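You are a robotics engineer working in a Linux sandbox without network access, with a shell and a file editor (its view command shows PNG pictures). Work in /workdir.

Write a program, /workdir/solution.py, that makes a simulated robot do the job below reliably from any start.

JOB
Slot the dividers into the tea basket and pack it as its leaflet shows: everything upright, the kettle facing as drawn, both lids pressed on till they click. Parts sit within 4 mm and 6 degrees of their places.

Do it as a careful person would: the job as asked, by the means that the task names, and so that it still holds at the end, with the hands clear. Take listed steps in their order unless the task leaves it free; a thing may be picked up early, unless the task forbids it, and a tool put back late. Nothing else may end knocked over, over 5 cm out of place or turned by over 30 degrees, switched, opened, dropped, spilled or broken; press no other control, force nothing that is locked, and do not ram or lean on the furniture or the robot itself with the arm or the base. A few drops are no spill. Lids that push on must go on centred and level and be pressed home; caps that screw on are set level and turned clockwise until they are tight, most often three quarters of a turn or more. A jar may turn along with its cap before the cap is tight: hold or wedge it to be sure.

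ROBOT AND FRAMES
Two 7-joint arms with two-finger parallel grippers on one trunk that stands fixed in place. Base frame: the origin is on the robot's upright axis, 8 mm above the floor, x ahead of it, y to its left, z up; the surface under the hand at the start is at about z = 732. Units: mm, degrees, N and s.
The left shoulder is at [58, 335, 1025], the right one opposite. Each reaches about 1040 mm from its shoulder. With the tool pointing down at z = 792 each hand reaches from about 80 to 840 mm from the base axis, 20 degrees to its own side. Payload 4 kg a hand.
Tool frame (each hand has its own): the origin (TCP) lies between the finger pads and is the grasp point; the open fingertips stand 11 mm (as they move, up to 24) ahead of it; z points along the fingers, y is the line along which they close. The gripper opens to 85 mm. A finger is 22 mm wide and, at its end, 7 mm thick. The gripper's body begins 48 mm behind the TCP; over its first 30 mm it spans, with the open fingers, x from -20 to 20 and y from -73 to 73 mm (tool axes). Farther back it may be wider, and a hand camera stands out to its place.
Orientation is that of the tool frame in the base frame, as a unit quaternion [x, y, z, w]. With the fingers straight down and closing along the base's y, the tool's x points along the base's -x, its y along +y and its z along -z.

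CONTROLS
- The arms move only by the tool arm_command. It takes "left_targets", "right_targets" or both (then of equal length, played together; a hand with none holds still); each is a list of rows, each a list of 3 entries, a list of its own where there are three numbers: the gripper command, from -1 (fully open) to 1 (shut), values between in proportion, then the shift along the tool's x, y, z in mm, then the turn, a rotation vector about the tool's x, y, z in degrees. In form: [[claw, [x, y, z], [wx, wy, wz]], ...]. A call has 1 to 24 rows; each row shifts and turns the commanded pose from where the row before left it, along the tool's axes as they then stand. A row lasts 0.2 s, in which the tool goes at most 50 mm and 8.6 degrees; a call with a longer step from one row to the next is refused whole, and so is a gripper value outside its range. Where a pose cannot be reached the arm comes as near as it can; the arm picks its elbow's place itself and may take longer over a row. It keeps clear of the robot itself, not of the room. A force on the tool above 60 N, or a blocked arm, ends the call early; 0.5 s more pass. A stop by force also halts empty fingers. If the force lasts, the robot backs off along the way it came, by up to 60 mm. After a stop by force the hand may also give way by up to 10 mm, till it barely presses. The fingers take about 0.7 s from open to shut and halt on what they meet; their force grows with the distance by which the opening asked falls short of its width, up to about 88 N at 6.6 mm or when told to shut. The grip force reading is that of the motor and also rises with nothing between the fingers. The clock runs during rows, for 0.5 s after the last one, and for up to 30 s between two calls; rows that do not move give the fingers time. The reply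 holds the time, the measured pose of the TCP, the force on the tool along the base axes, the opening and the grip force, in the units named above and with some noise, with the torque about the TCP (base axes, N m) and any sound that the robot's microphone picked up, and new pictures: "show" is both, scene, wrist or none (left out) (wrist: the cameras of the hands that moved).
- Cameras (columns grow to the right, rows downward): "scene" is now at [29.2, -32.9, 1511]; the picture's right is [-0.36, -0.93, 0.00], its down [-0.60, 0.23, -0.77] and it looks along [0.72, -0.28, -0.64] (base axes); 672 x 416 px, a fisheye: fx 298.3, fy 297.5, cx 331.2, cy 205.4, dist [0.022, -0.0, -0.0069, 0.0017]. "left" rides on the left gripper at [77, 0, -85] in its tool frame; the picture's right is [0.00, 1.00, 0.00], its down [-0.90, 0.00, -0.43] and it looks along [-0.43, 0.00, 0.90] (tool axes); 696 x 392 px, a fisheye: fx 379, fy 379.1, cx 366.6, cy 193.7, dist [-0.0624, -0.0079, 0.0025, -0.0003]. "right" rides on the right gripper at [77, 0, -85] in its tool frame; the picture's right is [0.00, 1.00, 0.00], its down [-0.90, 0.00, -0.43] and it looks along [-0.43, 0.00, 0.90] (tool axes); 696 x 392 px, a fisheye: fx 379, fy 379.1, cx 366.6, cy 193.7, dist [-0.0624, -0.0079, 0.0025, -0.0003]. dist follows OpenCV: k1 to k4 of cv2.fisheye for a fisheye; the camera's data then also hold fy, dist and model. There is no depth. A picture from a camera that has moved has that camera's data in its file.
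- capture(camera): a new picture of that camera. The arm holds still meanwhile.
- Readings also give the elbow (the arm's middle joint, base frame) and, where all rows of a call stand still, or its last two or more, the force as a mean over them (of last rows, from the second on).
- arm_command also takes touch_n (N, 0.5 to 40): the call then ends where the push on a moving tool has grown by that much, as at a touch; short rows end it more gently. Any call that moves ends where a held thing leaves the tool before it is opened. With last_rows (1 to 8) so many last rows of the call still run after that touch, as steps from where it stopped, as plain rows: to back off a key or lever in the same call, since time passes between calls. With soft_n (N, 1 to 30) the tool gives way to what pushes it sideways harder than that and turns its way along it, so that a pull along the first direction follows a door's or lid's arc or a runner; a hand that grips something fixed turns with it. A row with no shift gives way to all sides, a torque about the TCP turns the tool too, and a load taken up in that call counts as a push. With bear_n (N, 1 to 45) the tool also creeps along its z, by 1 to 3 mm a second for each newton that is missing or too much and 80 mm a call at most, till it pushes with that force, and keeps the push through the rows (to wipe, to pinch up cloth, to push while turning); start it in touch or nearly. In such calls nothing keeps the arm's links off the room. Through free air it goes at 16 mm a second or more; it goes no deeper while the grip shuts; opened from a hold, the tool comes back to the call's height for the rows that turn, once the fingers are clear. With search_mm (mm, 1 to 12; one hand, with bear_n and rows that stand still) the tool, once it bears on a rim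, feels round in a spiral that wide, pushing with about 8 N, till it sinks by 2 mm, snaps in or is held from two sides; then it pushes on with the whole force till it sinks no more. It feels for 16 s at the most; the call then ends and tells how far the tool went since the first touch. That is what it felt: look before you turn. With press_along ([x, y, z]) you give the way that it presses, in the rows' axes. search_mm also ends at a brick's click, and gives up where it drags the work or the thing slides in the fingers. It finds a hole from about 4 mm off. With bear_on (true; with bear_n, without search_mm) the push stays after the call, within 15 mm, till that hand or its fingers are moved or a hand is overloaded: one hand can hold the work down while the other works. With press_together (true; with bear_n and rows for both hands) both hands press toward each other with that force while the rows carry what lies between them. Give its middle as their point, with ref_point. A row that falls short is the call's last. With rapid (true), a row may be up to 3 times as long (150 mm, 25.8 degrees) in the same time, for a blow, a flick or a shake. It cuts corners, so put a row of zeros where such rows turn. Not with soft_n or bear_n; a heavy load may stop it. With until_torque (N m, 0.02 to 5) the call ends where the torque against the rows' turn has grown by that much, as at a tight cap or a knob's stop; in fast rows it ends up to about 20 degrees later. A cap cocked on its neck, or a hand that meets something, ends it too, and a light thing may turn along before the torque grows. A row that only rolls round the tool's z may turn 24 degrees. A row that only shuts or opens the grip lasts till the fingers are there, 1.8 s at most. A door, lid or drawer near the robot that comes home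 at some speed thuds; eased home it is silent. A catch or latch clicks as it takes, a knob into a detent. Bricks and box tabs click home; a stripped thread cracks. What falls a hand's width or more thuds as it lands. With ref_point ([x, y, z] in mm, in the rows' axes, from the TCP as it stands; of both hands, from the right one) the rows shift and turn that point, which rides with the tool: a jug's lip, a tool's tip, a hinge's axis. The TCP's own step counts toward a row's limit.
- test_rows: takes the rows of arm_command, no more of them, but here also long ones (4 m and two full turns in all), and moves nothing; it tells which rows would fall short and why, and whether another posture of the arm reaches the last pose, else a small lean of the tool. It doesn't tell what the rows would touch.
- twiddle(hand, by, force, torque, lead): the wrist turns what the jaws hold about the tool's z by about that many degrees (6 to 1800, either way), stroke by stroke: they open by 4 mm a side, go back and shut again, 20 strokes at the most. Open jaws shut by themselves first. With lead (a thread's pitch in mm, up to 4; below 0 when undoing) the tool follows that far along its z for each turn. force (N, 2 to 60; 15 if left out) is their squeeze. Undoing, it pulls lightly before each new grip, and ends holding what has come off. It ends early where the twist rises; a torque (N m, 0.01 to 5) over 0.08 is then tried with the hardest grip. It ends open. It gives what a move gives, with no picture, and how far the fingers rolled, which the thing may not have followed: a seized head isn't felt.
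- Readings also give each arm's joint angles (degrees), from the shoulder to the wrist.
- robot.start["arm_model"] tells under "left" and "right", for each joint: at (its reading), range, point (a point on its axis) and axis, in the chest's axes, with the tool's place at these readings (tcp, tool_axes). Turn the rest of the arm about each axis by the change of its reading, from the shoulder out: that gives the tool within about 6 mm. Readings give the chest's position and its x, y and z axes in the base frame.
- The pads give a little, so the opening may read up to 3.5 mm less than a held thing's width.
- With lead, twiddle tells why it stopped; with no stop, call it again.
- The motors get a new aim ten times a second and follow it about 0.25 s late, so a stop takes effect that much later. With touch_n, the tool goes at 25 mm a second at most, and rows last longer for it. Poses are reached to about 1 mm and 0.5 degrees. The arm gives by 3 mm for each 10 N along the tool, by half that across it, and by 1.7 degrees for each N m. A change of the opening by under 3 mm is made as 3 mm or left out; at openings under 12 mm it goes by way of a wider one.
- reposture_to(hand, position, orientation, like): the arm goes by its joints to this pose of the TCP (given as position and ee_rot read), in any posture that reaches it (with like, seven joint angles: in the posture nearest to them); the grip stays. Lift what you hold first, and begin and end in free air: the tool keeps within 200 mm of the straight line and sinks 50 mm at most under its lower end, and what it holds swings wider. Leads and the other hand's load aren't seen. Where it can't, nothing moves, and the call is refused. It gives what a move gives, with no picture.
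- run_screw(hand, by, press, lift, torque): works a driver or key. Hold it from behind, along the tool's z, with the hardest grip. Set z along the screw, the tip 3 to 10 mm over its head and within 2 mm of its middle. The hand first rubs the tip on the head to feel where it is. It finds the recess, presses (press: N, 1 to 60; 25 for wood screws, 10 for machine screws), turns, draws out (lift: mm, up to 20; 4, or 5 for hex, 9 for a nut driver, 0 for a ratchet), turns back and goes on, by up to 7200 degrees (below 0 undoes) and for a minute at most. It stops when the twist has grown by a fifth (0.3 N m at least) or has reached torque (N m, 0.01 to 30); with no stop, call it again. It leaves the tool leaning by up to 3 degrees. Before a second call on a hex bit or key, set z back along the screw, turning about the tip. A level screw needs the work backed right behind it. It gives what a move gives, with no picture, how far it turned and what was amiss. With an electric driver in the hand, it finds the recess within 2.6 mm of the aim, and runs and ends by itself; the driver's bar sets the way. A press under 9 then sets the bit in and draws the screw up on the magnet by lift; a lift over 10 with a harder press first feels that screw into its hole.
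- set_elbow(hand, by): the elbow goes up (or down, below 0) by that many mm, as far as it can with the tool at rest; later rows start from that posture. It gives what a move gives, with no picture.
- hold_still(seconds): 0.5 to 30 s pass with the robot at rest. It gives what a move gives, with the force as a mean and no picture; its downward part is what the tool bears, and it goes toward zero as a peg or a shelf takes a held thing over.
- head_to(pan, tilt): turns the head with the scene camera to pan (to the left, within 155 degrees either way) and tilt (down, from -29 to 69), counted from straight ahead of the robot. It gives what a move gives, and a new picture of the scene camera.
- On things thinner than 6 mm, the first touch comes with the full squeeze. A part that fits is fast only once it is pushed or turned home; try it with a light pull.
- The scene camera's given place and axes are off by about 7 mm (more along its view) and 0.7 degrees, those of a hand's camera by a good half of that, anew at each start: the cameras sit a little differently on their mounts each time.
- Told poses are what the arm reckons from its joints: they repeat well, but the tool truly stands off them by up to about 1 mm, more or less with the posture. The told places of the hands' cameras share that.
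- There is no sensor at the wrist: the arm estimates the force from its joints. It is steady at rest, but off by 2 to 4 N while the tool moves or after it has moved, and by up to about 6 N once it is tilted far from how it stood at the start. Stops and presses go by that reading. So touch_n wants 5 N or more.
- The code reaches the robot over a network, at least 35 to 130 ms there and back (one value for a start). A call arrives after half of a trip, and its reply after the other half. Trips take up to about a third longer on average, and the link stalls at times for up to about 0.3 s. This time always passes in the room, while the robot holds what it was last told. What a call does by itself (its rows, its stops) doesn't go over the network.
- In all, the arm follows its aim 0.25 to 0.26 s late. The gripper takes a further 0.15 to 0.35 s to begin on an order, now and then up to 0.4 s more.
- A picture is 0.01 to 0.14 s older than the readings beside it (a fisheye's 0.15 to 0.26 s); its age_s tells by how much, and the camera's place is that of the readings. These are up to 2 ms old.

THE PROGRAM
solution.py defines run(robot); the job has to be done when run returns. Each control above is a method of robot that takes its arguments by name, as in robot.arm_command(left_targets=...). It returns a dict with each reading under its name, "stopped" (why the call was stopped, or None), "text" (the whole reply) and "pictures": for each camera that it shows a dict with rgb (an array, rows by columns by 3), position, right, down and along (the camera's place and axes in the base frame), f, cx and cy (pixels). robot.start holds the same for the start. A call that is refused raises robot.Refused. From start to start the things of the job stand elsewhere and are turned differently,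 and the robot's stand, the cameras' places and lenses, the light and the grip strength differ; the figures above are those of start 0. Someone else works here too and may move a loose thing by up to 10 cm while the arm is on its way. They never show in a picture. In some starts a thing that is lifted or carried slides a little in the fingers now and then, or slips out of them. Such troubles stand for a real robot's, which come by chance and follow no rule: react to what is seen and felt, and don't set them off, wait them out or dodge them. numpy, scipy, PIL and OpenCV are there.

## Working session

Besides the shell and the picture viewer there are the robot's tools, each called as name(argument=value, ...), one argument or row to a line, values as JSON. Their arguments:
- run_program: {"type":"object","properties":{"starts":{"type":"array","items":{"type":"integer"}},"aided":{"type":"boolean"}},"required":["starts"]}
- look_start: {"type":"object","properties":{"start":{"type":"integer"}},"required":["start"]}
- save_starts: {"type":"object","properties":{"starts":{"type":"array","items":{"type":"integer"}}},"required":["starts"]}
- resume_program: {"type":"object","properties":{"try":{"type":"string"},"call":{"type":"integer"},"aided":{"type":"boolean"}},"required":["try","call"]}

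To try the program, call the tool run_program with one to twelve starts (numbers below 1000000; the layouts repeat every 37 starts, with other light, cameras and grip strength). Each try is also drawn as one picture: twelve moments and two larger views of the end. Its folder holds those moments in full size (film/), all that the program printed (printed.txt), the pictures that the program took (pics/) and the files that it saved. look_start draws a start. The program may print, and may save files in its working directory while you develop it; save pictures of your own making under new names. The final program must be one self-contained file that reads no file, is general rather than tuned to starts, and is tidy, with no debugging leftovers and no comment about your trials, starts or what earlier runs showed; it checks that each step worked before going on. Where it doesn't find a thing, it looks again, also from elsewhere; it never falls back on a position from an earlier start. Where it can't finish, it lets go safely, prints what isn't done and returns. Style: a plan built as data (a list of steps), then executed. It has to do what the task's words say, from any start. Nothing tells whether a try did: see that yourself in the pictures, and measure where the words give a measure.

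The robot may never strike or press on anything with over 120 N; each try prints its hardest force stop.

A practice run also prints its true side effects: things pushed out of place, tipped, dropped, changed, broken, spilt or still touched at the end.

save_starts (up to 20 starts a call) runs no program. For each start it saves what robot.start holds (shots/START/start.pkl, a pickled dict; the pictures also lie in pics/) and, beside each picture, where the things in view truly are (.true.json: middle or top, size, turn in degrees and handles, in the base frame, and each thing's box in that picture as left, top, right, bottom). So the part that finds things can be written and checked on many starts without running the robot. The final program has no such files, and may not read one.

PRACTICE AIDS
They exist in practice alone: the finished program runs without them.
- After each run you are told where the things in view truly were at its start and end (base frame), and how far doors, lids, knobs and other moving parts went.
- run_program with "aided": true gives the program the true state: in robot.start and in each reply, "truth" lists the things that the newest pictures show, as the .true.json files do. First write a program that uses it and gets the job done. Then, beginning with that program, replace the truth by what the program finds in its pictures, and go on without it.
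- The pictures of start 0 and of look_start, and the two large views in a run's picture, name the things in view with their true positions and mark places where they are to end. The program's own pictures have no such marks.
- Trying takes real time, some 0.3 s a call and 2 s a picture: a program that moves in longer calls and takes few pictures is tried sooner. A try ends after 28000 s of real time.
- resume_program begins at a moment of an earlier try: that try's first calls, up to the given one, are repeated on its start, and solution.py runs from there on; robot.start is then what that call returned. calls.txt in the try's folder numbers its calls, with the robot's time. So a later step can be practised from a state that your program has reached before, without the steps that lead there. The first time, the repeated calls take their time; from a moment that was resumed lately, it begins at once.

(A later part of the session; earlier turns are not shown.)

```bash
cd /workdir/dev; cat src/40_arm* src/42_room*
```

```text
# ---------------------------------------------------------------- kinematics

class Arm:
    """One arm's kinematics, for batches of postures."""

    def __init__(self, model, chest):
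        self.zero = np.array(model["at"])
        self.limits = np.array(model["range"])
        self.axes = unit(np.array(model["axis"]) @ chest[:3, :3].T)
        self.points = apply(chest, np.array(model["point"]))
        tool = shift(*model["tcp"])
        tool[:3, :3] = Rotation.from_matrix(np.transpose(model["tool_axes"])).as_matrix()
        self.tool = chest @ tool
        self.cross = np.array([np.cross(np.eye(3), axis) for axis in self.axes])
        tool, points, axes = (a[0] for a in self.forward(np.zeros((1, 7))))
        self.signs = np.sign(axes[np.arange(7), [2, 1, 2, 1, 2, 1, 2]])
        self.upright = tool[:3, :3]
        self.shoulder = points[1]
        self.upper, self.fore, self.hand = np.diff([*points[1::2, 2], tool[2, 3]])

    def forward(self, angles):
        """The tool's pose, and a point and the direction of each joint's axis."""
        change = np.radians(angles - self.zero)[..., None, None]
        turns = np.eye(3) + np.sin(change) * self.cross + (1 - np.cos(change)) * (self.cross @ self.cross)
        pose = np.tile(np.eye(4), (len(angles), 1, 1))
        points, axes = np.empty((2, len(angles), 7, 3))
        for j, (point, axis) in enumerate(zip(self.points, self.axes)):
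            points[:, j] = pose[:, :3, :3] @ point + pose[:, :3, 3]
            axes[:, j] = pose[:, :3, :3] @ axis
            pose[:, :3, :3] = pose[:, :3, :3] @ turns[:, j]
            pose[:, :3, 3] = points[:, j] - pose[:, :3, :3] @ point
        return pose @ self.tool, points, axes

    def approach(self, angles, goal, rounds=2):
        """Postures that reach the goal by the least joint motion, and their misses."""
        for _ in range(rounds):
            tool, points, axes = self.forward(angles)
            error = np.hstack([(goal[:3, 3] - tool[:, :3, 3]) / 500,
                               np.radians(rotation_vector(goal @ inv(tool)))])
            jacobian = np.concatenate([np.cross(axes, tool[:, None, :3, 3] - points) / 500, axes], 2)
            gram = jacobian.transpose(0, 2, 1) @ jacobian + 1e-4 * np.eye(6)
            step = (jacobian @ np.linalg.solve(gram, error[..., None]))[..., 0]
            angles = angles + np.degrees(np.clip(step, -0.5, 0.5))
        return angles, 500 * np.linalg.norm(error, axis=1)

    def postures(self, goal, swivels=(0, -12, 12, -25, 25, -40, 40)):
        """Postures for a pose, with the elbow swung by these angles from its highest place."""
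        reach = goal[:3, 3] - self.hand * goal[:3, 2] - self.shoulder
        length = np.linalg.norm(reach)
        if not abs(self.upper - self.fore) < length < self.upper + self.fore:
            return np.empty((0, 7))
        along = reach / length
        side = unit(np.cross([0, 0, 1], along))
        swivel = np.radians(swivels)[:, None]
        out = np.cos(swivel) * np.cross(along, side) + np.sin(swivel) * side
        ahead = (self.upper ** 2 - self.fore ** 2 + length ** 2) / (2 * length)
        upper = unit(ahead * along + np.sqrt(self.upper ** 2 - ahead ** 2) * out)
        fore = unit(reach - self.upper * upper)
        hinge = np.cross(out, along)
        shoulder = euler(np.stack([np.cross(hinge, upper), hinge, upper], 2))
        elbow = np.degrees(np.arccos(np.sum(upper * fore, 1)))[:, None]
        wrist = euler(np.stack([np.cross(hinge, fore), hinge, fore], 1) @ goal[:3, :3] @ self.upright.T)
        angles, miss = self.approach(np.hstack([shoulder, elbow, wrist]) * self.signs, goal, 4)
        return angles[miss < 2]

    def skeleton(self, angles):
        """Points along the arm from the elbow to the gripper."""
        tool, points, _ = self.forward(angles)
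        elbow, wrist, tip = points[:, 3], points[:, 5], tool[:, :3, 3]
        return np.stack([elbow, (elbow + wrist) / 2, wrist, (2 * wrist + tip) / 3, (wrist + 2 * tip) / 3], 1)

    def slack(self, angles):
        """Degrees that remain before a joint enters its margin, or the elbow or the wrist comes too near straight."""
        margin = np.array([15, 10, 20, 4, 45, 4, 14])
        room = np.minimum(angles - self.limits[:, 0], self.limits[:, 1] - angles) - margin
        return np.minimum(room.min(-1), angles[..., [3, 5]].min(-1) - 16)


def euler(matrices):
    """Z-Y-Z angles, the middle one positive."""
    m = matrices
    return np.degrees(np.stack([np.arctan2(m[:, 1, 2], m[:, 0, 2]), np.arccos(np.clip(m[:, 2, 2], -1, 1)),
                                np.arctan2(m[:, 2, 1], -m[:, 2, 0])], 1))


# ---------------------------------------------------------------- the room

FAR = 25.0
CLOSEST_WALL = shift(y=-510, z=750) @ turn(z=-90)


class Part:
    """A thing in the room. It rides with its carrier, if it has one."""

    def __init__(self, kind, pose, carrier=None):
        self.kind, self.shape = kind, kind.shape
        self.set(pose, carrier)

    def set(self, pose, carrier=None):
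        self.carrier = carrier
        self.local = pose if carrier is None else inv(carrier.pose) @ pose

    @property
    def pose(self):
        return self.local if self.carrier is None else self.carrier.pose @ self.local


class Room:
    """What is known to be where; setbacks are the tool's poses at which something went wrong."""

    def __init__(self):
        self.parts, self.hands = [Part(TRUNK, np.eye(4)), Part(WALL, CLOSEST_WALL)], []
        self.setbacks = []

    def add(self, kind, pose, carrier=None):
        self.parts.append(Part(kind, pose, carrier))
        return self.parts[-1]

    def of(self, *kinds):
        return [part for part in self.parts if part.kind in kinds]

    def one(self, kind):
        if not self.of(kind):
            raise Trouble(f"the {kind.name} is not to be seen")
        return self.of(kind)[0]

    def missing(self):
        """The kinds of which the plan needs more than are known."""
        return [kind for kind in PACKED if len(self.of(kind)) < sum(step.kind is kind for step in PLAN)]

    def screening(self, *left_out):
        """The things at rest that may hide others."""
        left_out = [*left_out, *self.of(*SUPPORTS, WALL, TRUNK)]
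        return [part for part in self.parts if part not in left_out and part.carrier not in self.hands]

    def skyline(self, start, end):
        """The top of the loose things that stand, or may have been moved, under the way between two points."""
        way = np.linspace(start[:2], end[:2], 20)
        loose = [part for part in self.screening() if part.kind in (BASKET, *PACKED) and part.carrier is None]
        return max((heights(part)[1] for part in loose
                    if np.linalg.norm(way - middle(part)[:2], axis=1).min() < part.shape.radius + 150), default=0)

    def ground(self, point):
        """The height of the surface under a point."""
        below = [part for part in self.of(*SUPPORTS)
                 if (np.abs(apply(inv(part.pose), point)[:2]) < part.shape.corners.max(0)[:2]).all()]
        return max(heights(part)[1] for part in below)

    def gaps(self, points, left_out=()):
        """The distance of a set of points from each thing, up to FAR."""
        gaps, low, high = np.full(len(self.parts), FAR), points.min(0), points.max(0)
        for i, part in enumerate(self.parts):
            corners = apply(part.pose, part.shape.corners)
            start, end = corners.min(0) - FAR, corners.max(0) + FAR
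            if part not in left_out and (start < high).all() and (end > low).all():
                near = points[points[:, 2] < end[2]]
                near = near[((near > start) & (near < end)).all(1)]
                gaps[i] = part.shape.distance(apply(inv(part.pose), near)).min(initial=FAR)
        return gaps

    def arm_room(self, hand, angles):
        """How far each posture keeps the arm off the wall, the leaflet, the trunk and the other, parked arm."""
        points = hand.arm.skeleton(angles)
        other = next(other for other in self.hands if other is not hand)
        room = np.linalg.norm(points[:, :, None] - other.at_rest, axis=3).min((1, 2)) - 170
        for part in self.of(WALL, LEAFLET, TRUNK):
            distances = part.shape.distance(apply(inv(part.pose), points[:, :4]))
            room = np.minimum(room, (distances - [90, 60, 68, 50]).min(1))
        return room
```

```bash
cd /workdir/dev; cat src/45_hand*
```

```text
# ---------------------------------------------------------------- motion

SLIDING = (3, 0.7, 3, 1, 5, 1)
HARDEST_PRESS = 49


class Hand:
    """One arm with its gripper and camera: moves it and reads it."""

    def __init__(self, robot, name, room):
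        start = robot.start
        chest = shift(*start["chest position"])
        chest[:3, :3] = np.transpose(start["chest axes"])
        self.robot, self.name, self.room = robot, name, room
        self.side = 1 if name == "left" else -1
        self.arm = Arm(start["arm_model"][name], chest)
        self.home = shift(370, 335 * self.side, 1070) @ turn(z=45 * self.side) @ DOWN
        self.mount, self.claw, self.parked = np.eye(4), -1.0, False
        self.grasp, self.clicked = None, False
        self.read(start)
        self.at_rest = self.arm.skeleton(self.angles[None])[0]
        room.hands.append(self)

    def read(self, reply):
        self.pose = shift(*reply[self.name + "_position"])
        self.pose[:3, :3] = Rotation.from_quat(reply[self.name + "_ee_rot"]).as_matrix()
        self.angles = np.array(reply[self.name + "_joint angles"])
        self.gap = float(np.clip(reply[self.name + "_finger_gap"], 0, 85.4))
        self.force = np.array(reply[self.name + "_wrist_force"])
        self.grip = reply[self.name + "_finger_force"]
        self.clicked |= "snap" in str(reply.get("heard"))
        return reply

    @property
    def load(self):
        return next((part for part in self.room.parts if part.carrier is self), None)

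    @property
    def grips(self):
        return self.grip > 3 and self.gap > 1.6

    def cloud(self):
        """Points all over the gripper and its load, in the tool's frame."""
        cloud, load = gripper(round(self.gap)).cloud, self.load
        return np.vstack([cloud, apply(load.local, load.shape.cloud)]) if load else cloud

    def order(self, control, **arguments):
        """Use one of the robot's controls; returns why it was stopped, if it was."""
        try:
            return self.read(getattr(self.robot, control)(**arguments))["stopped"]
        except self.robot.Refused as refusal:
            raise Trouble(f"the {self.name} arm refuses: {refusal}") from refusal

    def rows(self, rows, **options):
        return self.order("arm_command", **{self.name + "_targets": rows}, **options)

    def rest(self, count=1, **options):
        return self.rows([[self.claw, [0, 0, 0], [0, 0, 0]]] * count, **options)

    def set_gap(self, gap):
        self.claw = float(np.clip(1 - gap / 42.5, -1, 1))
        self.rest()

    def look(self):
        """A picture from the hand's camera. It also tells whether the load has slid in the fingers."""
        self.rest()
        view = View(self.robot.capture(camera=self.name)["pictures"][self.name], self.mount,
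                    [Body(fingers(round(self.gap)), self.pose)])
        view.gap, load = self.gap, self.load
        if load and load.kind not in DIVIDERS:
            score, pose = fit(load, [view], SLIDING, axes=self.pose)
            if score > 1.2 * match(load, [view]) + 0.1:
                load.set(pose, self)
        if load:
            view.screens.append(Body(load.shape, load.pose))
        return view

    def play(self, path, **options):
        """Go through closely spaced poses; returns why the arm stopped early, if it did."""
        for first in range(0, len(path), 24):
            poses = np.array([self.pose, *path[first:first + 24]])
            steps = inv(poses[:-1]) @ poses[1:]
            stopped = self.rows([[self.claw, step[:3, 3].tolist(), rotation_vector(step).tolist()] for step in steps],
                                **options)
            if stopped:
                return stopped
        return None

    def margin(self, angles):
        """Above zero where a posture keeps off the joints' ends, the room and the other arm."""
        return np.minimum(self.arm.slack(angles), self.room.arm_room(self, angles) / 3)

    def strain(self, *poses):
        """How awkward the worst of these poses is for the arm; infinite if it can't be taken."""
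        worst = 0
        for pose in poses:
            postures = self.arm.postures(pose) if worst < np.inf else []
            margins = self.margin(postures) if len(postures) else []
            worst = max(worst, min((12 / margin + rank / 3 for rank, margin in enumerate(margins) if margin > 1.5),
                                   default=np.inf))
        return worst

    def trace(self, angles, path):
        """How each posture would follow the path: all postures on the way, and how far it gets."""
        track, going = [], np.ones(len(angles), bool)
        reached = np.zeros(len(angles), int)
        least = np.minimum(self.margin(angles), 1) - 1
        for pose in path:
            moved, miss = self.arm.approach(angles, pose, 3)
            going &= (miss < 3) & (np.abs(moved - angles).max(1) < 28) & (self.margin(moved) >= least)
            if not going.any():
                break
            reached += going
            angles = moved
            track.append(angles)
        return track, reached

    def legs(self, path):
        """Split a path into legs, each begun in a posture that can follow it; None if that can't be done."""
        angles, pose, legs = self.angles, self.pose, []
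        while len(path):
            others = self.arm.postures(pose)
            starts = np.vstack([angles, others[np.abs(others - angles).max(1) < 100]])
            margins = np.minimum(self.margin(starts), 0)
            track, reached = self.trace(starts, path)
            best = int(np.argmax(np.where(margins >= margins[0], reached + margins / 10, -np.inf)))
            count = reached[best]
            if count == 0 or len(legs) > 3:
                return None
            legs.append((starts[best] if best else None, path[:count]))
            angles, pose, path = track[count - 1][best], path[count - 1], path[count:]
        return legs

    def swing_elbow(self, angles):
        quaternion = Rotation.from_matrix(self.pose[:3, :3]).as_quat()
        self.order("reposture_to", hand=self.name, position=self.pose[:3, 3].tolist(),
                   orientation=quaternion.tolist(), like=angles.tolist())

    def way_to(self, goal):
        """Legs of the lowest clear way to a pose, or None."""
        cloud = self.cloud()

        def gaps(poses):
            return self.room.gaps(swept(poses, cloud), [self.load])

        wanted = np.minimum(np.minimum(gaps([self.pose]), gaps([goal])), 20) - 2
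        hang = max(-(cloud @ pose[2, :3]).min() for pose in (self.pose, goal))
        across = np.linalg.norm((goal - self.pose)[:2, 3]) > 30
        lowest = self.room.skyline(self.pose[:3, 3], goal[:3, 3]) + hang + 20 if across else 0
        for stops, spins in self.routes(goal, lowest):
            coarse, fine = (np.vstack([between(a, b, step, 7.5, spin) for a, b, spin in zip(stops, stops[1:], spins)])
                            for step in (42, 20))
            legs = (gaps(fine) >= wanted).all() and self.legs(coarse)
            if legs:
                return legs
        return None

    def above(self, pose, z):
        """The pose raised to a height, and drawn toward the shoulder as far as the arm's reach demands."""
        inward = unit((self.arm.shoulder - pose[:3, 3])[:2])
        choices = [shift(*inward * distance) @ at_height(pose, z) for distance in range(0, 200, 40)]
        return next((choice for choice in choices if self.strain(choice) < 3), choices[0])

    def routes(self, goal, lowest):
        """Stops on ways to a pose, with the whole turns to add between them.

        The simple and low ones come first, but those that cross below the height lowest come last.
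        """
        roll = self.angles[6] - self.arm.signs[6] * yaw_between(self.pose, goal)
        spins = sorted((0, 1, -1), key=lambda spin: abs(roll - self.arm.signs[6] * 360 * spin))[:2]
        low, high = sorted((self.pose[2, 3], goal[2, 3]))
        levels = [*max(high, lowest) + np.array([0, 15, 40, 80, 130, 200]), *np.arange(high, lowest, 25)[::-1]]
        crossings = [(self.above(self.pose, z), self.above(goal, z)) for z in levels]
        for spin in spins:
            if low > lowest:
                yield [self.pose, goal], [spin]
            for start, end in crossings:
                yield [self.pose, start, end, goal], [0, spin, 0]
        for spin, (start, end) in itertools.product(spins, crossings[::2]):
            across = shift(*(end - start)[:3, 3])
            yield [self.pose, start, across @ start, end, goal], [0, 0, spin, 0]
            yield [self.pose, start, inv(across) @ end, end, goal], [0, spin, 0, 0]

    def go(self, goal, precise=True):
        """Travel to a pose, with the other arm out of the way."""
        for other in self.room.hands:
            if other is not self and not other.parked:
                other.park()
        self.parked = False
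        self.travel(goal)
        if precise:
            self.settle(goal)

    def travel(self, goal):
        legs = self.way_to(goal)
        if not legs and difference(self.pose, self.home)[0] > 20 and difference(goal, self.home)[0] > 20:
            self.travel(self.home)
            legs = self.way_to(goal)
        if not legs:
            raise Trouble(f"the {self.name} hand finds no clear way")
        for posture, path in legs:
            if posture is not None:
                self.swing_elbow(posture)
            stopped = self.play(path)
            if stopped:
                raise Trouble(f"the {self.name} hand was stopped: {stopped}")

    def look_at(self, point, distance, yaw, pitch=22):
        """A picture of a point; the hand leans toward its shoulder if it can't get there otherwise."""
        hinge = unit(np.cross([0, 0, 1], self.arm.shoulder - point))
        for lean, farther in itertools.product((0, 12, 24, 36), (0, 50)):
            pose = (shift(*point) @ turn(*lean * hinge) @ turn(z=yaw) @ turn(y=180 - pitch)
                    @ shift(z=-distance - farther) @ inv(CAMERA))
            if self.strain(pose) < 4 and self.room.gaps(apply(pose, self.cloud()), [self.load]).min() > 20:
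                self.go(pose, precise=False)
                return self.look()
        return None

    def choose_home(self, work):
        """Park from now on as far from this point as is easy for the arm."""
        homes = [shift(x, y * self.side) @ self.home for x in (-120, -60, 0) for y in (180, 120, 60, 0)]
        self.home = max((home for home in homes if self.strain(home) < 0.7), default=self.home,
                        key=lambda home: np.linalg.norm(home[:2, 3] - work[:2]))
        self.parked = False

    def park(self):
        self.travel(self.home)
        self.parked, self.at_rest = True, self.arm.skeleton(self.angles[None])[0]

    def settle(self, goal):
        """Make up for what a move has left."""
        for _ in range(2):
            distance, angle = difference(self.pose, goal)
            if distance > 0.6 or angle > 0.3:
                self.play(between(self.pose, goal))

    def slide(self, goal, touch=None):
        """Move straight to a pose nearby; returns why the hand stopped short, if it did."""
        step = max(difference(self.pose, goal)[0] / 23, 4 if touch else 20)
        return self.play(between(self.pose, goal, step, 4), **({"touch_n": touch} if touch else {}))

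    def withdraw(self):
        """Back away from the work: upward with a load, else along the opened fingers."""
        if not self.load and self.gap < 80:
            self.set_gap(self.gap + 8)
        if self.pose[2, 3] < self.home[2, 3] - 130:
            self.slide(shift(z=60) @ self.pose if self.load else self.pose @ shift(z=-60))
        if not self.load:
            self.set_gap(85)

    def press(self):
        """Push straight down, step by step, till something clicks or the push is spent; then ease off."""
        start, pushed = self.pose, np.zeros(6)
        for _ in range(20):
            way = (self.pose - start)[:3, 3]
            if self.clicked or self.force[2] > HARDEST_PRESS or way[2] < -7:
                break
            step = np.r_[np.r_[-0.8 * way[:2], -2.5] @ self.pose[:3, :3], rotation_vector(inv(self.pose) @ start) / 2]
            if self.rows([[self.claw, step[:3].tolist(), step[3:].tolist()]]):
                return
            pushed += step
        back = (np.r_[(self.pose - start)[:3, 3] @ self.pose[:3, :3], 0, 0, 0] - pushed) / 4
        self.rows([[self.claw, back[:3].tolist(), back[3:].tolist()]] * 4)
```

```bash
cd /workdir/dev; cat src/48_find* src/50_survey*
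```

```text
# ---------------------------------------------------------------- finding things in pictures

Find = namedtuple("Find", "score kind pose")

LEVEL = (4, 4, 0, 0, 0, 4)
LOOSE = (4, 4, 4, 6, 6, 6)
SURE, LIKELY, GONE = 0.72, 0.45, 0.33
STAGES = ("standing", "astray", "lying", "propped")


def spaced(low, high, step):
    """The middles of equal stretches, none longer than step, that fill a range."""
    ends = np.linspace(low, high, int(np.ceil((high - low) / step)) + 1)
    return (ends[1:] + ends[:-1]) / 2


def laid(shape, pose, point):
    """The pose moved so that the shape's middle is over the point and its lowest corner level with it."""
    body = Body(shape, pose)
    return shift(*point - np.r_[middle(body)[:2], heights(body)[0]]) @ pose


def search(shape, poses, views, reach, spread, others=(), reaches=(8, 3, 1.5), keep=3):
    """The best fits of a shape that start within reach of one of the poses, as (match, pose)."""
    starts = []
    for score, pose in sorted((scan(Body(shape, pose), views, reach) for pose in poses), key=lambda found: -found[0]):
        if len(starts) < keep and all(np.any(np.array(difference(pose, start)) > (12, 20)) for start in starts):
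            starts.append(pose)
    return sorted((fit(Body(shape, pose), views, spread, others, reaches=reaches) for pose in starts),
                  key=lambda found: -found[0])


def yaws(symmetry):
    return [turn(z=yaw) for yaw in np.arange(0, 360 / symmetry, 15)]


def stances(kind, room, stage):
    """Poses from which to seek a kind of thing at one of the STAGES."""
    board, basket = room.one(BOARD).pose, room.one(BASKET).pose
    xs, ys = spaced(-430, 430, 80), spaced(-160, 160, 80)
    on_board = [board @ shift(x, y) for x in xs for y in ys]
    on_board = [spot for spot in on_board if (np.abs((inv(basket) @ spot)[:2, 3]) > (125, 80)).any()]
    beside = [board @ shift(x, y, -10) for x in [*xs, 470, 550] for y in [-200, *ys, 200] if x > 430 or abs(y) > 160]
    inside = [basket @ shift(x, y, FLOOR) for x in spaced(-120, 120, 80) for y in (-40, 40)]
    edges = ([board @ shift(x, 160 * side, -10) @ turn(z=90 * side) for x in xs for side in (1, -1)]
             + [board @ shift(430, y, -10) for y in ys])
    upright, lying = yaws(kind.symmetry), [yaw @ rest for yaw in yaws(1) for rest in kind.rests]
    choices = {"standing": [(on_board, upright)],
               "astray": [(beside + inside, upright), (edges, [turn(y=16) @ yaw for yaw in upright])],
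               "lying": [(beside + on_board + inside, lying)],
               "propped": [(beside + inside, [yaw @ turn(y=60) for yaw in yaws(1) if kind.rests])]}
    if kind in DIVIDERS:
        racked = [spot @ shift(z=STAND_FLOOR) for spot in on_board]
        choices["standing"] = [([board @ shift(x, 0, STAND_FLOOR) for x in xs[:3]], [turn(z=90)])]
        choices["astray"] = [(racked, [turn(z=yaw) for yaw in range(60, 121, 6)]), (inside, yaws(2)[::6])]
    return [laid(kind.shape, spot @ attitude, spot[:3, 3])
            for spots, attitudes in choices[stage] for spot in spots for attitude in attitudes]


def overlaps(body, others):
    points = apply(body.pose, body.shape.cloud)
    return any(np.mean(other.shape.distance(apply(inv(other.pose), points)) < -2) > 0.04 for other in others)


def rate(kind, pose, views, others):
    """How surely a thing of this kind is at this pose: about 1 for certain, 0 where it can't be."""
    body = Body(kind.shape, pose)
    if kind.hue and np.linalg.norm(hue(body, kind.hue_from, views, others) - kind.hue) > 0.36:
        return 0.0
    solid = [other for other in others if not (kind in DIVIDERS and other.kind in (STAND, *DIVIDERS))]
    return 0.0 if overlaps(body, solid) else match(body, views, others) / kind.clarity


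def settled(kind, pose, views, room, others):
    """The pose refitted flat on what is under it, if the pictures agree with that."""
    body = Body(kind.shape, pose)
    centre, up = middle(body), pose[2, :3]
    ground = room.ground(centre)
    wanted = max(((rest @ spin)[2, :3] for rest in (np.eye(4), *kind.rests) for spin in alike(kind)), key=up.dot)
    if up @ wanted < np.cos(np.radians(13)) or abs(heights(body)[0] - ground) > 5.5:
        return pose
    flat = laid(kind.shape, pose @ turn(*np.degrees(np.cross(wanted, up))), np.r_[centre[:2], ground])
    score, flat = fit(Body(kind.shape, flat), views, LEVEL, others, reaches=(4, 1.5))
    return flat if score > 0.82 * match(body, views, others) else pose


def seek(kind, poses, views, room, reach=44, keep=4):
    """Finds of a kind of thing that start from these poses."""
    others, finds = room.screening(), []
    for view in views:
        view.blot_out(others)
    for _, pose in search(kind.shape, poses, views, reach, LEVEL if kind in DIVIDERS else LOOSE, others, keep=keep):
        pose = settled(kind, pose, views, room, others)
        finds.append(Find(rate(kind, pose, views, others), kind, pose))
    return finds


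def refit(part, views, room):
    """Bring a part's pose up to date, keeping it level unless the pictures speak against that.

    Returns whether it is still there.
    """
    others = room.screening(part)
    score, pose = fit(part, views, LEVEL, others)
    if part.kind is not BASKET:
        loose_score, loose = fit(Body(part.shape, pose), views, LOOSE, others)
        if loose_score > 1.1 * score + 0.1:
            score, pose = loose_score, loose
    if score > GONE * part.kind.clarity:
        part.set(pose, part.carrier)
    return score > GONE * part.kind.clarity


# ---------------------------------------------------------------- looking around

# Where each hand looks, in the board's frame (x to the robot's right, y away from it), and from which side.
SURVEY = {"left": [(-100, -130, 0), (-340, -60, 0), (-310, 40, 70)],
          "right": [(120, -140, 0), (330, -150, 0), (300, 80, 0), (460, 90, -20), (450, -20, -80)]}


class Surveyor:
    """Fills the room with what the cameras show."""

    def __init__(self, robot, room):
        self.robot, self.room = robot, room
        self.ready, self.rounds = False, 0

    def get_bearings(self):
        """Find the furniture and the basket, calibrate the hands' cameras, and find the parts."""
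        room = self.room
        room.parts = room.of(TRUNK, WALL)
        for hand in room.hands:
            hand.park()
        self.overview()
        basket, board = room.one(BASKET), room.one(BOARD)
        for hand in room.hands:
            hand.choose_home(middle(basket))
        close, views = [], []
        for hand in room.hands:
            rough = basket.pose
            close += self.calibrate(hand)
            if not views:
                board.set(basket.pose @ inv(rough) @ board.pose)
            views += self.survey(hand)
        ends = [basket.pose @ turn(z=yaw) for yaw in (0, 180)]
        basket.set(max(ends, key=lambda pose: match(Body(RIBS, pose), close, [basket])))
        self.find_furniture(close + views, 12)
        self.ready = True
        self.take_stock(close + views)
        if room.missing():
            self.search_everywhere()

    def overview(self):
        """The basket and the furniture, roughly, from the head's camera."""
        room = self.room
        for pan, tilt_down in ((0, 55), (-15, 50), (15, 60)):
            view = View(self.robot.head_to(pan=pan, tilt=tilt_down)["pictures"]["scene"], np.eye(4))
            view.blot_out([])
            poses = [shift(x, y, 745) @ turn(z=yaw) for x in spaced(350, 850, 100) for y in spaced(-300, 300, 100)
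                     for yaw in range(-180, 0, 6)]
            score, pose = search(BASKET.shape, poses, [view], 52, (5, 5, 8, 0, 0, 3), reaches=(12, 6, 3))[0]
            if score > 0.33:
                break
        else:
            raise Trouble("the basket is not to be seen")
        basket = room.add(BASKET, pose)
        room.add(BASKET_FLOOR, pose, basket)
        view.blot_out([basket])
        poses = [shift(x, y, 0) @ shift(*pose[:3, 3]) @ turn(z=yaw) for x in (-100, 0, 100) for y in (-100, 0, 100)
                 for yaw in range(-130, -50, 2)]
        board = room.add(BOARD, search(BOARD.shape, poses, [view], 52, (5, 5, 0, 0, 0, 1), [basket], (12, 6, 3))[0][1])
        room.add(TABLE, board.pose, board)
        room.add(LEAFLET, board.pose, board)
        self.find_furniture([view], 0)

    def find_furniture(self, views, doubt):
        """Find the wall and the leaflet; doubt is how far off the board's known place may be."""
        room = self.room
        basket, board = room.one(BASKET), room.one(BOARD)
        if doubt:
            level = Body(BOARD.shape, at_height(board.pose, basket.pose[2, 3]))
            board.set(fit(level, views, (5, 5, 0, 0, 0, 1), [basket], reaches=(doubt, 4, 1.5))[1])
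        for view in views:
            view.blot_out([basket, board])
        walls = [shift(x) @ turn(z=yaw) for x in spaced(520, 720, 40) for yaw in range(-6, 7, 2)]
        leaflets = [shift(x, y, -10) @ turn(z=yaw) for x in spaced(0, 320, 80) for y in (220, 300)
                    for yaw in range(-12, 13, 3)]
        for kind, places, reach in ((WALL, walls, 20), (LEAFLET, leaflets, 40)):
            found = search(kind.shape, [board.pose @ place for place in places], views, reach, (4, 4, 0, 0, 0, 1.5),
                           [basket], (12, 6, 3))
            room.one(kind).set(found[0][1], board)

    def calibrate(self, hand):
        """Find a hand camera's error by looking at the basket from three sides."""
        basket = self.room.one(BASKET)
        hand.mount[:] = np.eye(4)
        views = [hand.look_at(middle(basket), 280, yaw * hand.side) for yaw in (180, 90, 10)]
        views = [view for view in views if view]
        if len(views) > 1:
            self.seek_basket(views[-1:], 30, 4)
            basket.set(calibrate(hand.mount, basket, views, ()))
            if min(match(basket, [view]) for view in views) > 0.5:
                return views
        raise Trouble(f"the {hand.name} camera could not be calibrated")

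    def seek_basket(self, views, reach, twist):
        basket = self.room.one(BASKET)
        for view in views:
            view.blot_out([])
        offsets = spaced(-reach, reach, 60)
        poses = [shift(x, y) @ basket.pose @ turn(z=yaw) for x in offsets for y in offsets
                 for yaw in range(-twist, twist + 1, 2)]
        basket.set(search(BASKET.shape, poses, views, 32, (4, 4, 0, 0, 0, 2))[0][1])

    def survey(self, hand):
        """Pictures of a hand's side of the table, from other angles in each round."""
        board, aside = self.room.one(BOARD).pose, (0, 40, -40)[self.rounds % 3]
        views = [hand.look_at(apply(board, np.array([x, y, 30])), 330, heading(board) + 90 + yaw + aside)
                 for x, y, yaw in SURVEY[hand.name]]
        return [view for view in views if view]

    def look_round(self, point, distance, count=3):
        """Pictures of a point from several sides."""
        hands = sorted(self.room.hands, key=lambda hand: -hand.side * point[1])
        hand = next((hand for hand in hands if not hand.load), hands[0])
        views = []
        for yaw in (10, 90, 170, 50, 130, 220):
            if len(views) < count:
                views += filter(None, [hand.look_at(point, distance, yaw * hand.side)])
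        return views

    def look_again(self, point):
        """Find out how things now stand near a point, and farther off if something has gone."""
        views = self.look_round(point, 300)
        self.review(views)
        self.take_stock(views)
        if self.room.missing():
            self.search_everywhere()

    def search_everywhere(self):
        self.rounds += 1
        views = self.look_round(middle(self.room.one(BASKET)), 300, 2)
        views += [view for hand in self.room.hands for view in self.survey(hand)]
        self.review(views)
        self.take_stock(views)

    def review(self, views):
        """Bring the known things up to date, and forget those that are no longer where they were."""
        room = self.room
        basket = room.one(BASKET)
        if exposure(basket, views, room.screening(basket)) > 150 and match(basket, views, room.screening(basket)) < 0.4:
            self.seek_basket(views, 120, 24)
        for part in [basket, *room.of(*PACKED)]:
            shows = exposure(part, views, room.screening(part)) > max(30, 0.35 * exposure(part, views, []))
            if shows and part.carrier not in room.hands and not refit(part, views, room) and part is not basket:
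                room.parts.remove(part)

    def take_stock(self, views):
        """Seek the missing things in these pictures, and look closer at what is in doubt."""
        room, doubts = self.room, []
        for stage in STAGES:
            kinds = room.missing()
            while kinds:
                finds = [find for kind in kinds for find in seek(kind, stances(kind, room, stage), views, room)]
                doubts += finds
                added = [find.kind for find in sorted(finds, key=lambda find: -find.score) if self.accept(find, views)]
                kinds = [kind for kind in room.missing() if kind in added]
        for find in sorted(doubts, key=lambda find: -find.score):
            if find.kind in room.missing() and rate(find.kind, find.pose, views, room.screening()) > LIKELY:
                self.examine(find)
        racked = [part for part in room.of(*DIVIDERS) if part.carrier is None]
        if len(racked) == sum(step.kind in DIVIDERS for step in PLAN):
            centre = np.mean([part.pose[:3, 3] for part in racked], 0)
            room.parts = [part for part in room.parts if part.kind is not STAND]
            room.add(STAND, shift(*centre) @ shift(z=-STAND_FLOOR) @ turn(z=heading(racked[0].pose)))

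    def accept(self, find, views):
        """Enter a find in the room if it is sure; one that doesn't stand upright gets a closer look first."""
        if find.kind not in self.room.missing() or rate(find.kind, find.pose, views, self.room.screening()) < SURE:
            return False
        if tilt(find.pose) > 1:
            return self.examine(find)
        self.room.add(find.kind, find.pose)
        return True

    def examine(self, find):
        """Look closely at a find, and enter it in the room if it holds up."""
        views = self.look_round(middle(Body(find.kind.shape, find.pose)), 230)
        finds = seek(find.kind, [find.pose], views, self.room, reach=4) if views else []
        if finds and finds[0].score > 0.6:
            self.room.add(find.kind, finds[0].pose)
            return True
        return False
```

```bash
cd /workdir/dev; cat src/60_choose* src/70_pack*
```

```text
# ---------------------------------------------------------------- choosing grasps

Move = namedtuple("Move", "cost hand part grasp goal")

HOVER = 60
RELEASE = 8
TOO_HARD = 45


def opening(width, play):
    return round(min(max(width + play, 15), 85))


def tightness(room, part, tool, width, play=RELEASE):
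    """How closely the gripper passes other things on its way in and out; infinite where it would touch."""
    backs = np.linspace(0, HOVER, 4)
    points = np.vstack([swept([tool @ shift(z=-back) for back in backs], gripper(opening(width, play)).cloud),
                        swept([shift(z=back) @ tool for back in backs], gripper(round(width)).cloud)])
    gaps = room.gaps(points, [part])
    return np.sum(6 / gaps - 6 / FAR) if gaps.min() > 1.2 else np.inf


def efforts(room, part, tool, width):
    """What it costs each hand to take or leave a part with the tool at this pose."""
    lean = 180 - tilt(tool)
    cost = (lean / 35) ** 2 + tightness(room, part, tool, width) if lean < 67 else np.inf
    if cost == np.inf:
        return [cost] * len(room.hands)
    cost += 3 * sum(np.all(np.array(difference(tool, setback)) < (20, 20)) for setback in room.setbacks)
    poses = (shift(z=100) @ tool, tool, tool @ shift(z=-HOVER))
    return [cost + hand.strain(*poses) for hand in room.hands]


def best_move(room, part, holds, goals):
    """The easiest way to bring a part to one of the goals in one grasp, or None."""
    best, limit, turns = None, TOO_HARD, alike(part.kind)
    ends = [goal @ spin for goal in goals for spin in turns]
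    for hold in sorted(holds, key=lambda hold: hold.cost):
        if hold.cost >= limit or not ends:
            break
        takes = np.array([efforts(room, part, part.pose @ spin @ hold.pose, hold.width) for spin in turns])
        if hold.cost + takes.min() >= limit:
            continue
        leaves = np.array([efforts(room, part, end @ hold.pose, hold.width) for end in ends])
        twists = np.abs([[yaw_between(part.pose @ spin, end) for end in ends] for spin in turns])
        costs = hold.cost + takes[:, None] + leaves + twists[..., None] / 300
        i, j, k = np.unravel_index(costs.argmin(), costs.shape)
        if costs[i, j, k] < limit:
            limit = costs[i, j, k]
            best = Move(limit, room.hands[k], part, hold._replace(pose=turns[i] @ hold.pose), ends[j] @ inv(turns[i]))
    return best


def best_landing(room, hand, goals):
    """The easiest way to bring a hand's load to one of the goals, or None."""
    part = hand.load
    moves = [Move(efforts(room, part, end @ inv(part.local), hand.grasp.width)[room.hands.index(hand)]
                  + abs(yaw_between(part.pose, end)) / 300, hand, part, hand.grasp, end)
             for end in (goal @ spin for goal in goals for spin in alike(part.kind))]
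    return min((move for move in moves if move.cost < TOO_HARD), key=lambda move: move.cost, default=None)


def free_spots(room, part, count=4):
    """Places on the board with much room about them, the ones near the part preferred."""
    board = room.one(BOARD).pose
    others = np.vstack([apply(other.pose, other.shape.cloud[::3]) for other in room.screening(part)])[:, :2]
    spots = [board @ shift(x, y) for x in range(-380, 381, 20) for y in range(-120, 121, 20)]
    spaces = np.array([np.linalg.norm(others - spot[:2, 3], axis=1).min() for spot in spots])
    merits = np.minimum(spaces, 110) - np.array([difference(spot, part.pose)[0] for spot in spots]) / 10
    chosen = []
    for i in np.argsort(-merits):
        roomy = spaces[i] > np.linalg.norm(part.shape.corners[:, :2], axis=1).max() + 15
        if roomy and len(chosen) < count and all(difference(spots[i], spot)[0] > 70 for spot in chosen):
            chosen.append(spots[i])
    return chosen


def waysides(room, part):
    """Where a part can be set down on its way, as lists of poses: upright, or else lying with its top to the robot."""
    spots = free_spots(room, part)
    yield [spot @ yaw for spot in spots for yaw in yaws(part.kind.symmetry)[::2]]
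    lying = [turn(z=yaw - np.degrees(np.arctan2(rest[1, 2], rest[0, 2]))) @ rest
             for yaw in (-90, -135, 180) for rest in part.kind.rests]
    yield [laid(part.shape, spot @ attitude, spot[:3, 3]) for spot in spots for attitude in lying]


# ---------------------------------------------------------------- packing

ATTEMPTS = 10
FALLEN = 35
NEAT, TOLERATED, NEAR = (3, 4), (4, 6), (16, 35)
FEELERS = [(0, 0), (2, 0), (-2, 0), (0, 2), (0, -2), (4, 0), (-4, 0)]


def within(part, goal, tolerance):
    """Whether a part is at a place, to within so many mm and degrees."""
    local, period = inv(goal) @ part.pose, 360 / part.kind.symmetry
    twist = 0 if part.kind.symmetry == ROUND else abs((heading(local) + period / 2) % period - period / 2)
    off = np.linalg.norm(apply(local, part.shape.middle) - part.shape.middle)
    return off < tolerance[0] and max(tilt(local), twist) < tolerance[1]


class Packer:
    """Carries out the steps of the plan, checks each and mends what goes wrong."""

    def __init__(self, robot):
        self.room = Room()
        self.hands = [Hand(robot, name, self.room) for name in ("left", "right")]
        self.surveyor = Surveyor(robot, self.room)
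        self.clicked, self.focus, self.trying = set(), None, None

    def work(self, plan):
        """Do the steps in their order, look the result over, and redo what is amiss."""
        self.persist(lambda attempt: self.surveyor.ready, self.surveyor.get_bearings)
        for _ in range(3):
            for step in plan:
                self.persist(lambda attempt: self.done(step, NEAT if attempt < 3 else TOLERATED),
                             lambda: self.advance(step))
            self.surveyor.look_again(middle(self.room.one(BASKET)))
            if not self.undone(plan):
                return

    def persist(self, finished, action):
        """Repeat an action till it has had its effect, taking stock after each mishap."""
        trouble, shaken = Trouble("a part keeps ending up out of place"), False
        for attempt in range(ATTEMPTS):
            try:
                if shaken:
                    self.recover()
                    shaken = False
                if finished(attempt):
                    return
                action()
            except Trouble as mishap:
                trouble, shaken = mishap, True
        if shaken or not finished(ATTEMPTS):
            raise trouble

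    def goal(self, step):
        return self.room.one(step.on).pose @ step.place

    def occupant(self, step, tolerance=NEAR):
        parts = [part for part in self.room.of(step.kind) if part.carrier not in self.hands and self.room.of(step.on)]
        return next((part for part in parts if within(part, self.goal(step), tolerance)), None)

    def done(self, step, tolerance):
        if step.clicks:
            return step in self.clicked and self.occupant(step) is not None
        return self.occupant(step, tolerance) is not None

    def undone(self, plan):
        return [step for step in plan if not self.done(step, TOLERATED)]

    def advance(self, step):
        """Move a part to the step's place, or else to where it can be taken there from."""
        room, carrier = self.room, self.room.one(step.on)
        self.clicked.discard(step)
        self.trying = None
        placed = [self.occupant(other) for other in PLAN if other is not step]
        parts = [part for part in room.of(step.kind) if part not in placed]
        parts = [part for part in parts if part.carrier in self.hands or part is self.occupant(step)] or parts
        if not parts:
            self.focus = None
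            raise Trouble(f"the {step.kind.name} is not to be found")
        move = self.cheapest(parts, [self.goal(step)], upright=True)
        if move is None:
            move, carrier = self.detour(parts), room.one(BOARD)
        place = inv(carrier.pose) @ move.goal
        if not move.hand.load:
            self.pick(move)
        self.put(move.hand, carrier, place, step.clicks and carrier.kind is step.on)
        if step.clicks and move.hand.clicked:
            self.clicked.add(step)

    def cheapest(self, parts, goals, upright=False):
        moves = []
        for part in parts:
            fallen = tilt(part.pose) > FALLEN
            if part.carrier in self.hands:
                moves.append(best_landing(self.room, part.carrier, goals))
            elif not (fallen and upright):
                holds = part.kind.side_grasps if fallen else part.kind.top_grasps
                moves.append(best_move(self.room, part, holds, goals))
        return min(filter(None, moves), key=lambda move: move.cost, default=None)

    def detour(self, parts):
        for part in parts:
            for goals in waysides(self.room, part):
                move = self.cheapest([part], goals)
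                if move:
                    return move
        self.focus = middle(parts[0])
        raise Trouble(f"there is no way to move the {parts[0].kind.name}")

    def confirm(self, part, view):
        if not refit(part, [view], self.room):
            self.focus = middle(part)
            raise Trouble(f"the {part.kind.name} is not where it was")

    def pick(self, move):
        room, hand, part, grasp = self.room, move.hand, move.part, move.grasp
        self.focus = middle(part)
        hand.set_gap(85)
        hand.go(part.pose @ grasp.pose @ shift(z=-HOVER))
        self.confirm(part, hand.look())
        tool = self.trying = part.pose @ grasp.pose
        play = min((20, 14, RELEASE), key=lambda play: tightness(room, part, tool, grasp.width, play) + 20 / play)
        hand.set_gap(opening(grasp.width, play))
        hand.settle(tool @ shift(z=-HOVER))
        stopped = hand.slide(tool, touch=8)
        if stopped and difference(hand.pose, tool)[0] > 3:
            raise Trouble(f"something is in the way at the {part.kind.name}")
        if not stopped:
            hand.settle(tool)
        if fit(part, [hand.look()], LEVEL, room.screening(part))[0] < GONE * part.kind.clarity:
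            raise Trouble(f"the {part.kind.name} is not between the fingers")
        hand.set_gap(grasp.width - part.kind.squeeze)
        hand.rest(2)
        if not hand.grips:
            raise Trouble(f"the fingers missed the {part.kind.name}")
        hand.grasp = grasp
        part.set(hand.pose @ inv(grasp.pose), hand)
        if hand.slide(shift(z=HOVER) @ hand.pose) or not hand.grips:
            raise Trouble(f"the {part.kind.name} did not come up")

    def put(self, hand, carrier, place, clicks):
        part, width = hand.load, hand.grasp.width
        hand.clicked = False
        self.lower(hand, carrier, place, 5.5 if clicks else 12)
        if clicks:
            hand.press()
        part.set(carrier.pose @ place, carrier)
        tool = hand.pose
        hand.set_gap(opening(width, RELEASE))
        hand.slide(tool @ shift(z=-HOVER))
        hand.set_gap(85)
        self.confirm(part, hand.look())
        if clicks and not hand.clicked and within(part, carrier.pose @ place, TOLERATED):
            hand.set_gap(width - 28)
            hand.slide(tool, touch=6)
            hand.press()
            hand.slide(tool @ shift(z=-HOVER))
        if clicks and not hand.clicked:
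            raise Trouble(f"the {part.kind.name} does not click")

    def lower(self, hand, carrier, place, short):
        """Bring the load down till it rests at most so far short of its place, feeling about if it catches."""
        room, part = self.room, hand.load

        def tool():
            return carrier.pose @ place @ inv(part.local)

        def check():
            view = hand.look()
            if not hand.grips:
                raise Trouble(f"the {part.kind.name} has slipped out")
            if carrier.kind is not BOARD:
                self.confirm(room.one(BASKET), view)

        self.focus = (carrier.pose @ place)[:3, 3]
        rise = next((rise for rise in range(30, 200, 10)
                     if room.gaps(apply(shift(z=rise) @ tool(), hand.cloud()), [part]).min() > 12), 200)
        hand.go(shift(z=rise) @ tool())
        for offset in FEELERS:
            check()
            aim = self.trying = shift(*(carrier.pose @ place)[:3, :2] @ offset) @ tool()
            hand.settle(shift(z=rise) @ aim)
            if not hand.slide(shift(z=4) @ aim, touch=8):
                hand.slide(shift(z=-4) @ aim, touch=6)
            if (hand.pose - aim)[2, 3] < short:
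                return check()
            hand.slide(shift(z=rise) @ aim)
        raise Trouble(f"the {part.kind.name} does not go into its place")

    def recover(self):
        """Draw the hands back after a mishap, and find out how things stand."""
        if self.trying is not None:
            self.room.setbacks.append(self.trying)
        for hand in self.hands:
            hand.rest()
            if hand.load and not hand.grips:
                self.focus = at_height(hand.pose, self.room.one(BOARD).pose[2, 3] + 30)[:3, 3]
                self.room.parts.remove(hand.load)
            hand.withdraw()
        if self.surveyor.ready and self.focus is not None:
            self.surveyor.look_again(self.focus)
        elif self.surveyor.ready:
            self.surveyor.search_everywhere()

    def let_go(self):
        """Set down what is still held, and take the hands away."""
        for hand in self.hands:
            with contextlib.suppress(Trouble):
                if hand.load:
                    board = self.room.one(BOARD)
                    self.put(hand, board, inv(board.pose) @ self.detour([hand.load]).goal, False)
            with contextlib.suppress(Trouble):
                if hand.load:
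                    hand.slide(at_height(hand.pose, self.room.one(BOARD).pose[2, 3]), touch=8)
                    hand.load.set(hand.load.pose)
                hand.withdraw()
                hand.park()


def run(robot):
    packer = Packer(robot)
    try:
        packer.work(PLAN)
    except Trouble as trouble:
        print(f"Stopped: {trouble}.")
    packer.let_go()
    undone = [step.kind.name for step in packer.undone(PLAN)]
    print("Not done: " + ", ".join(undone) + "." if undone else "The basket is packed.")
```

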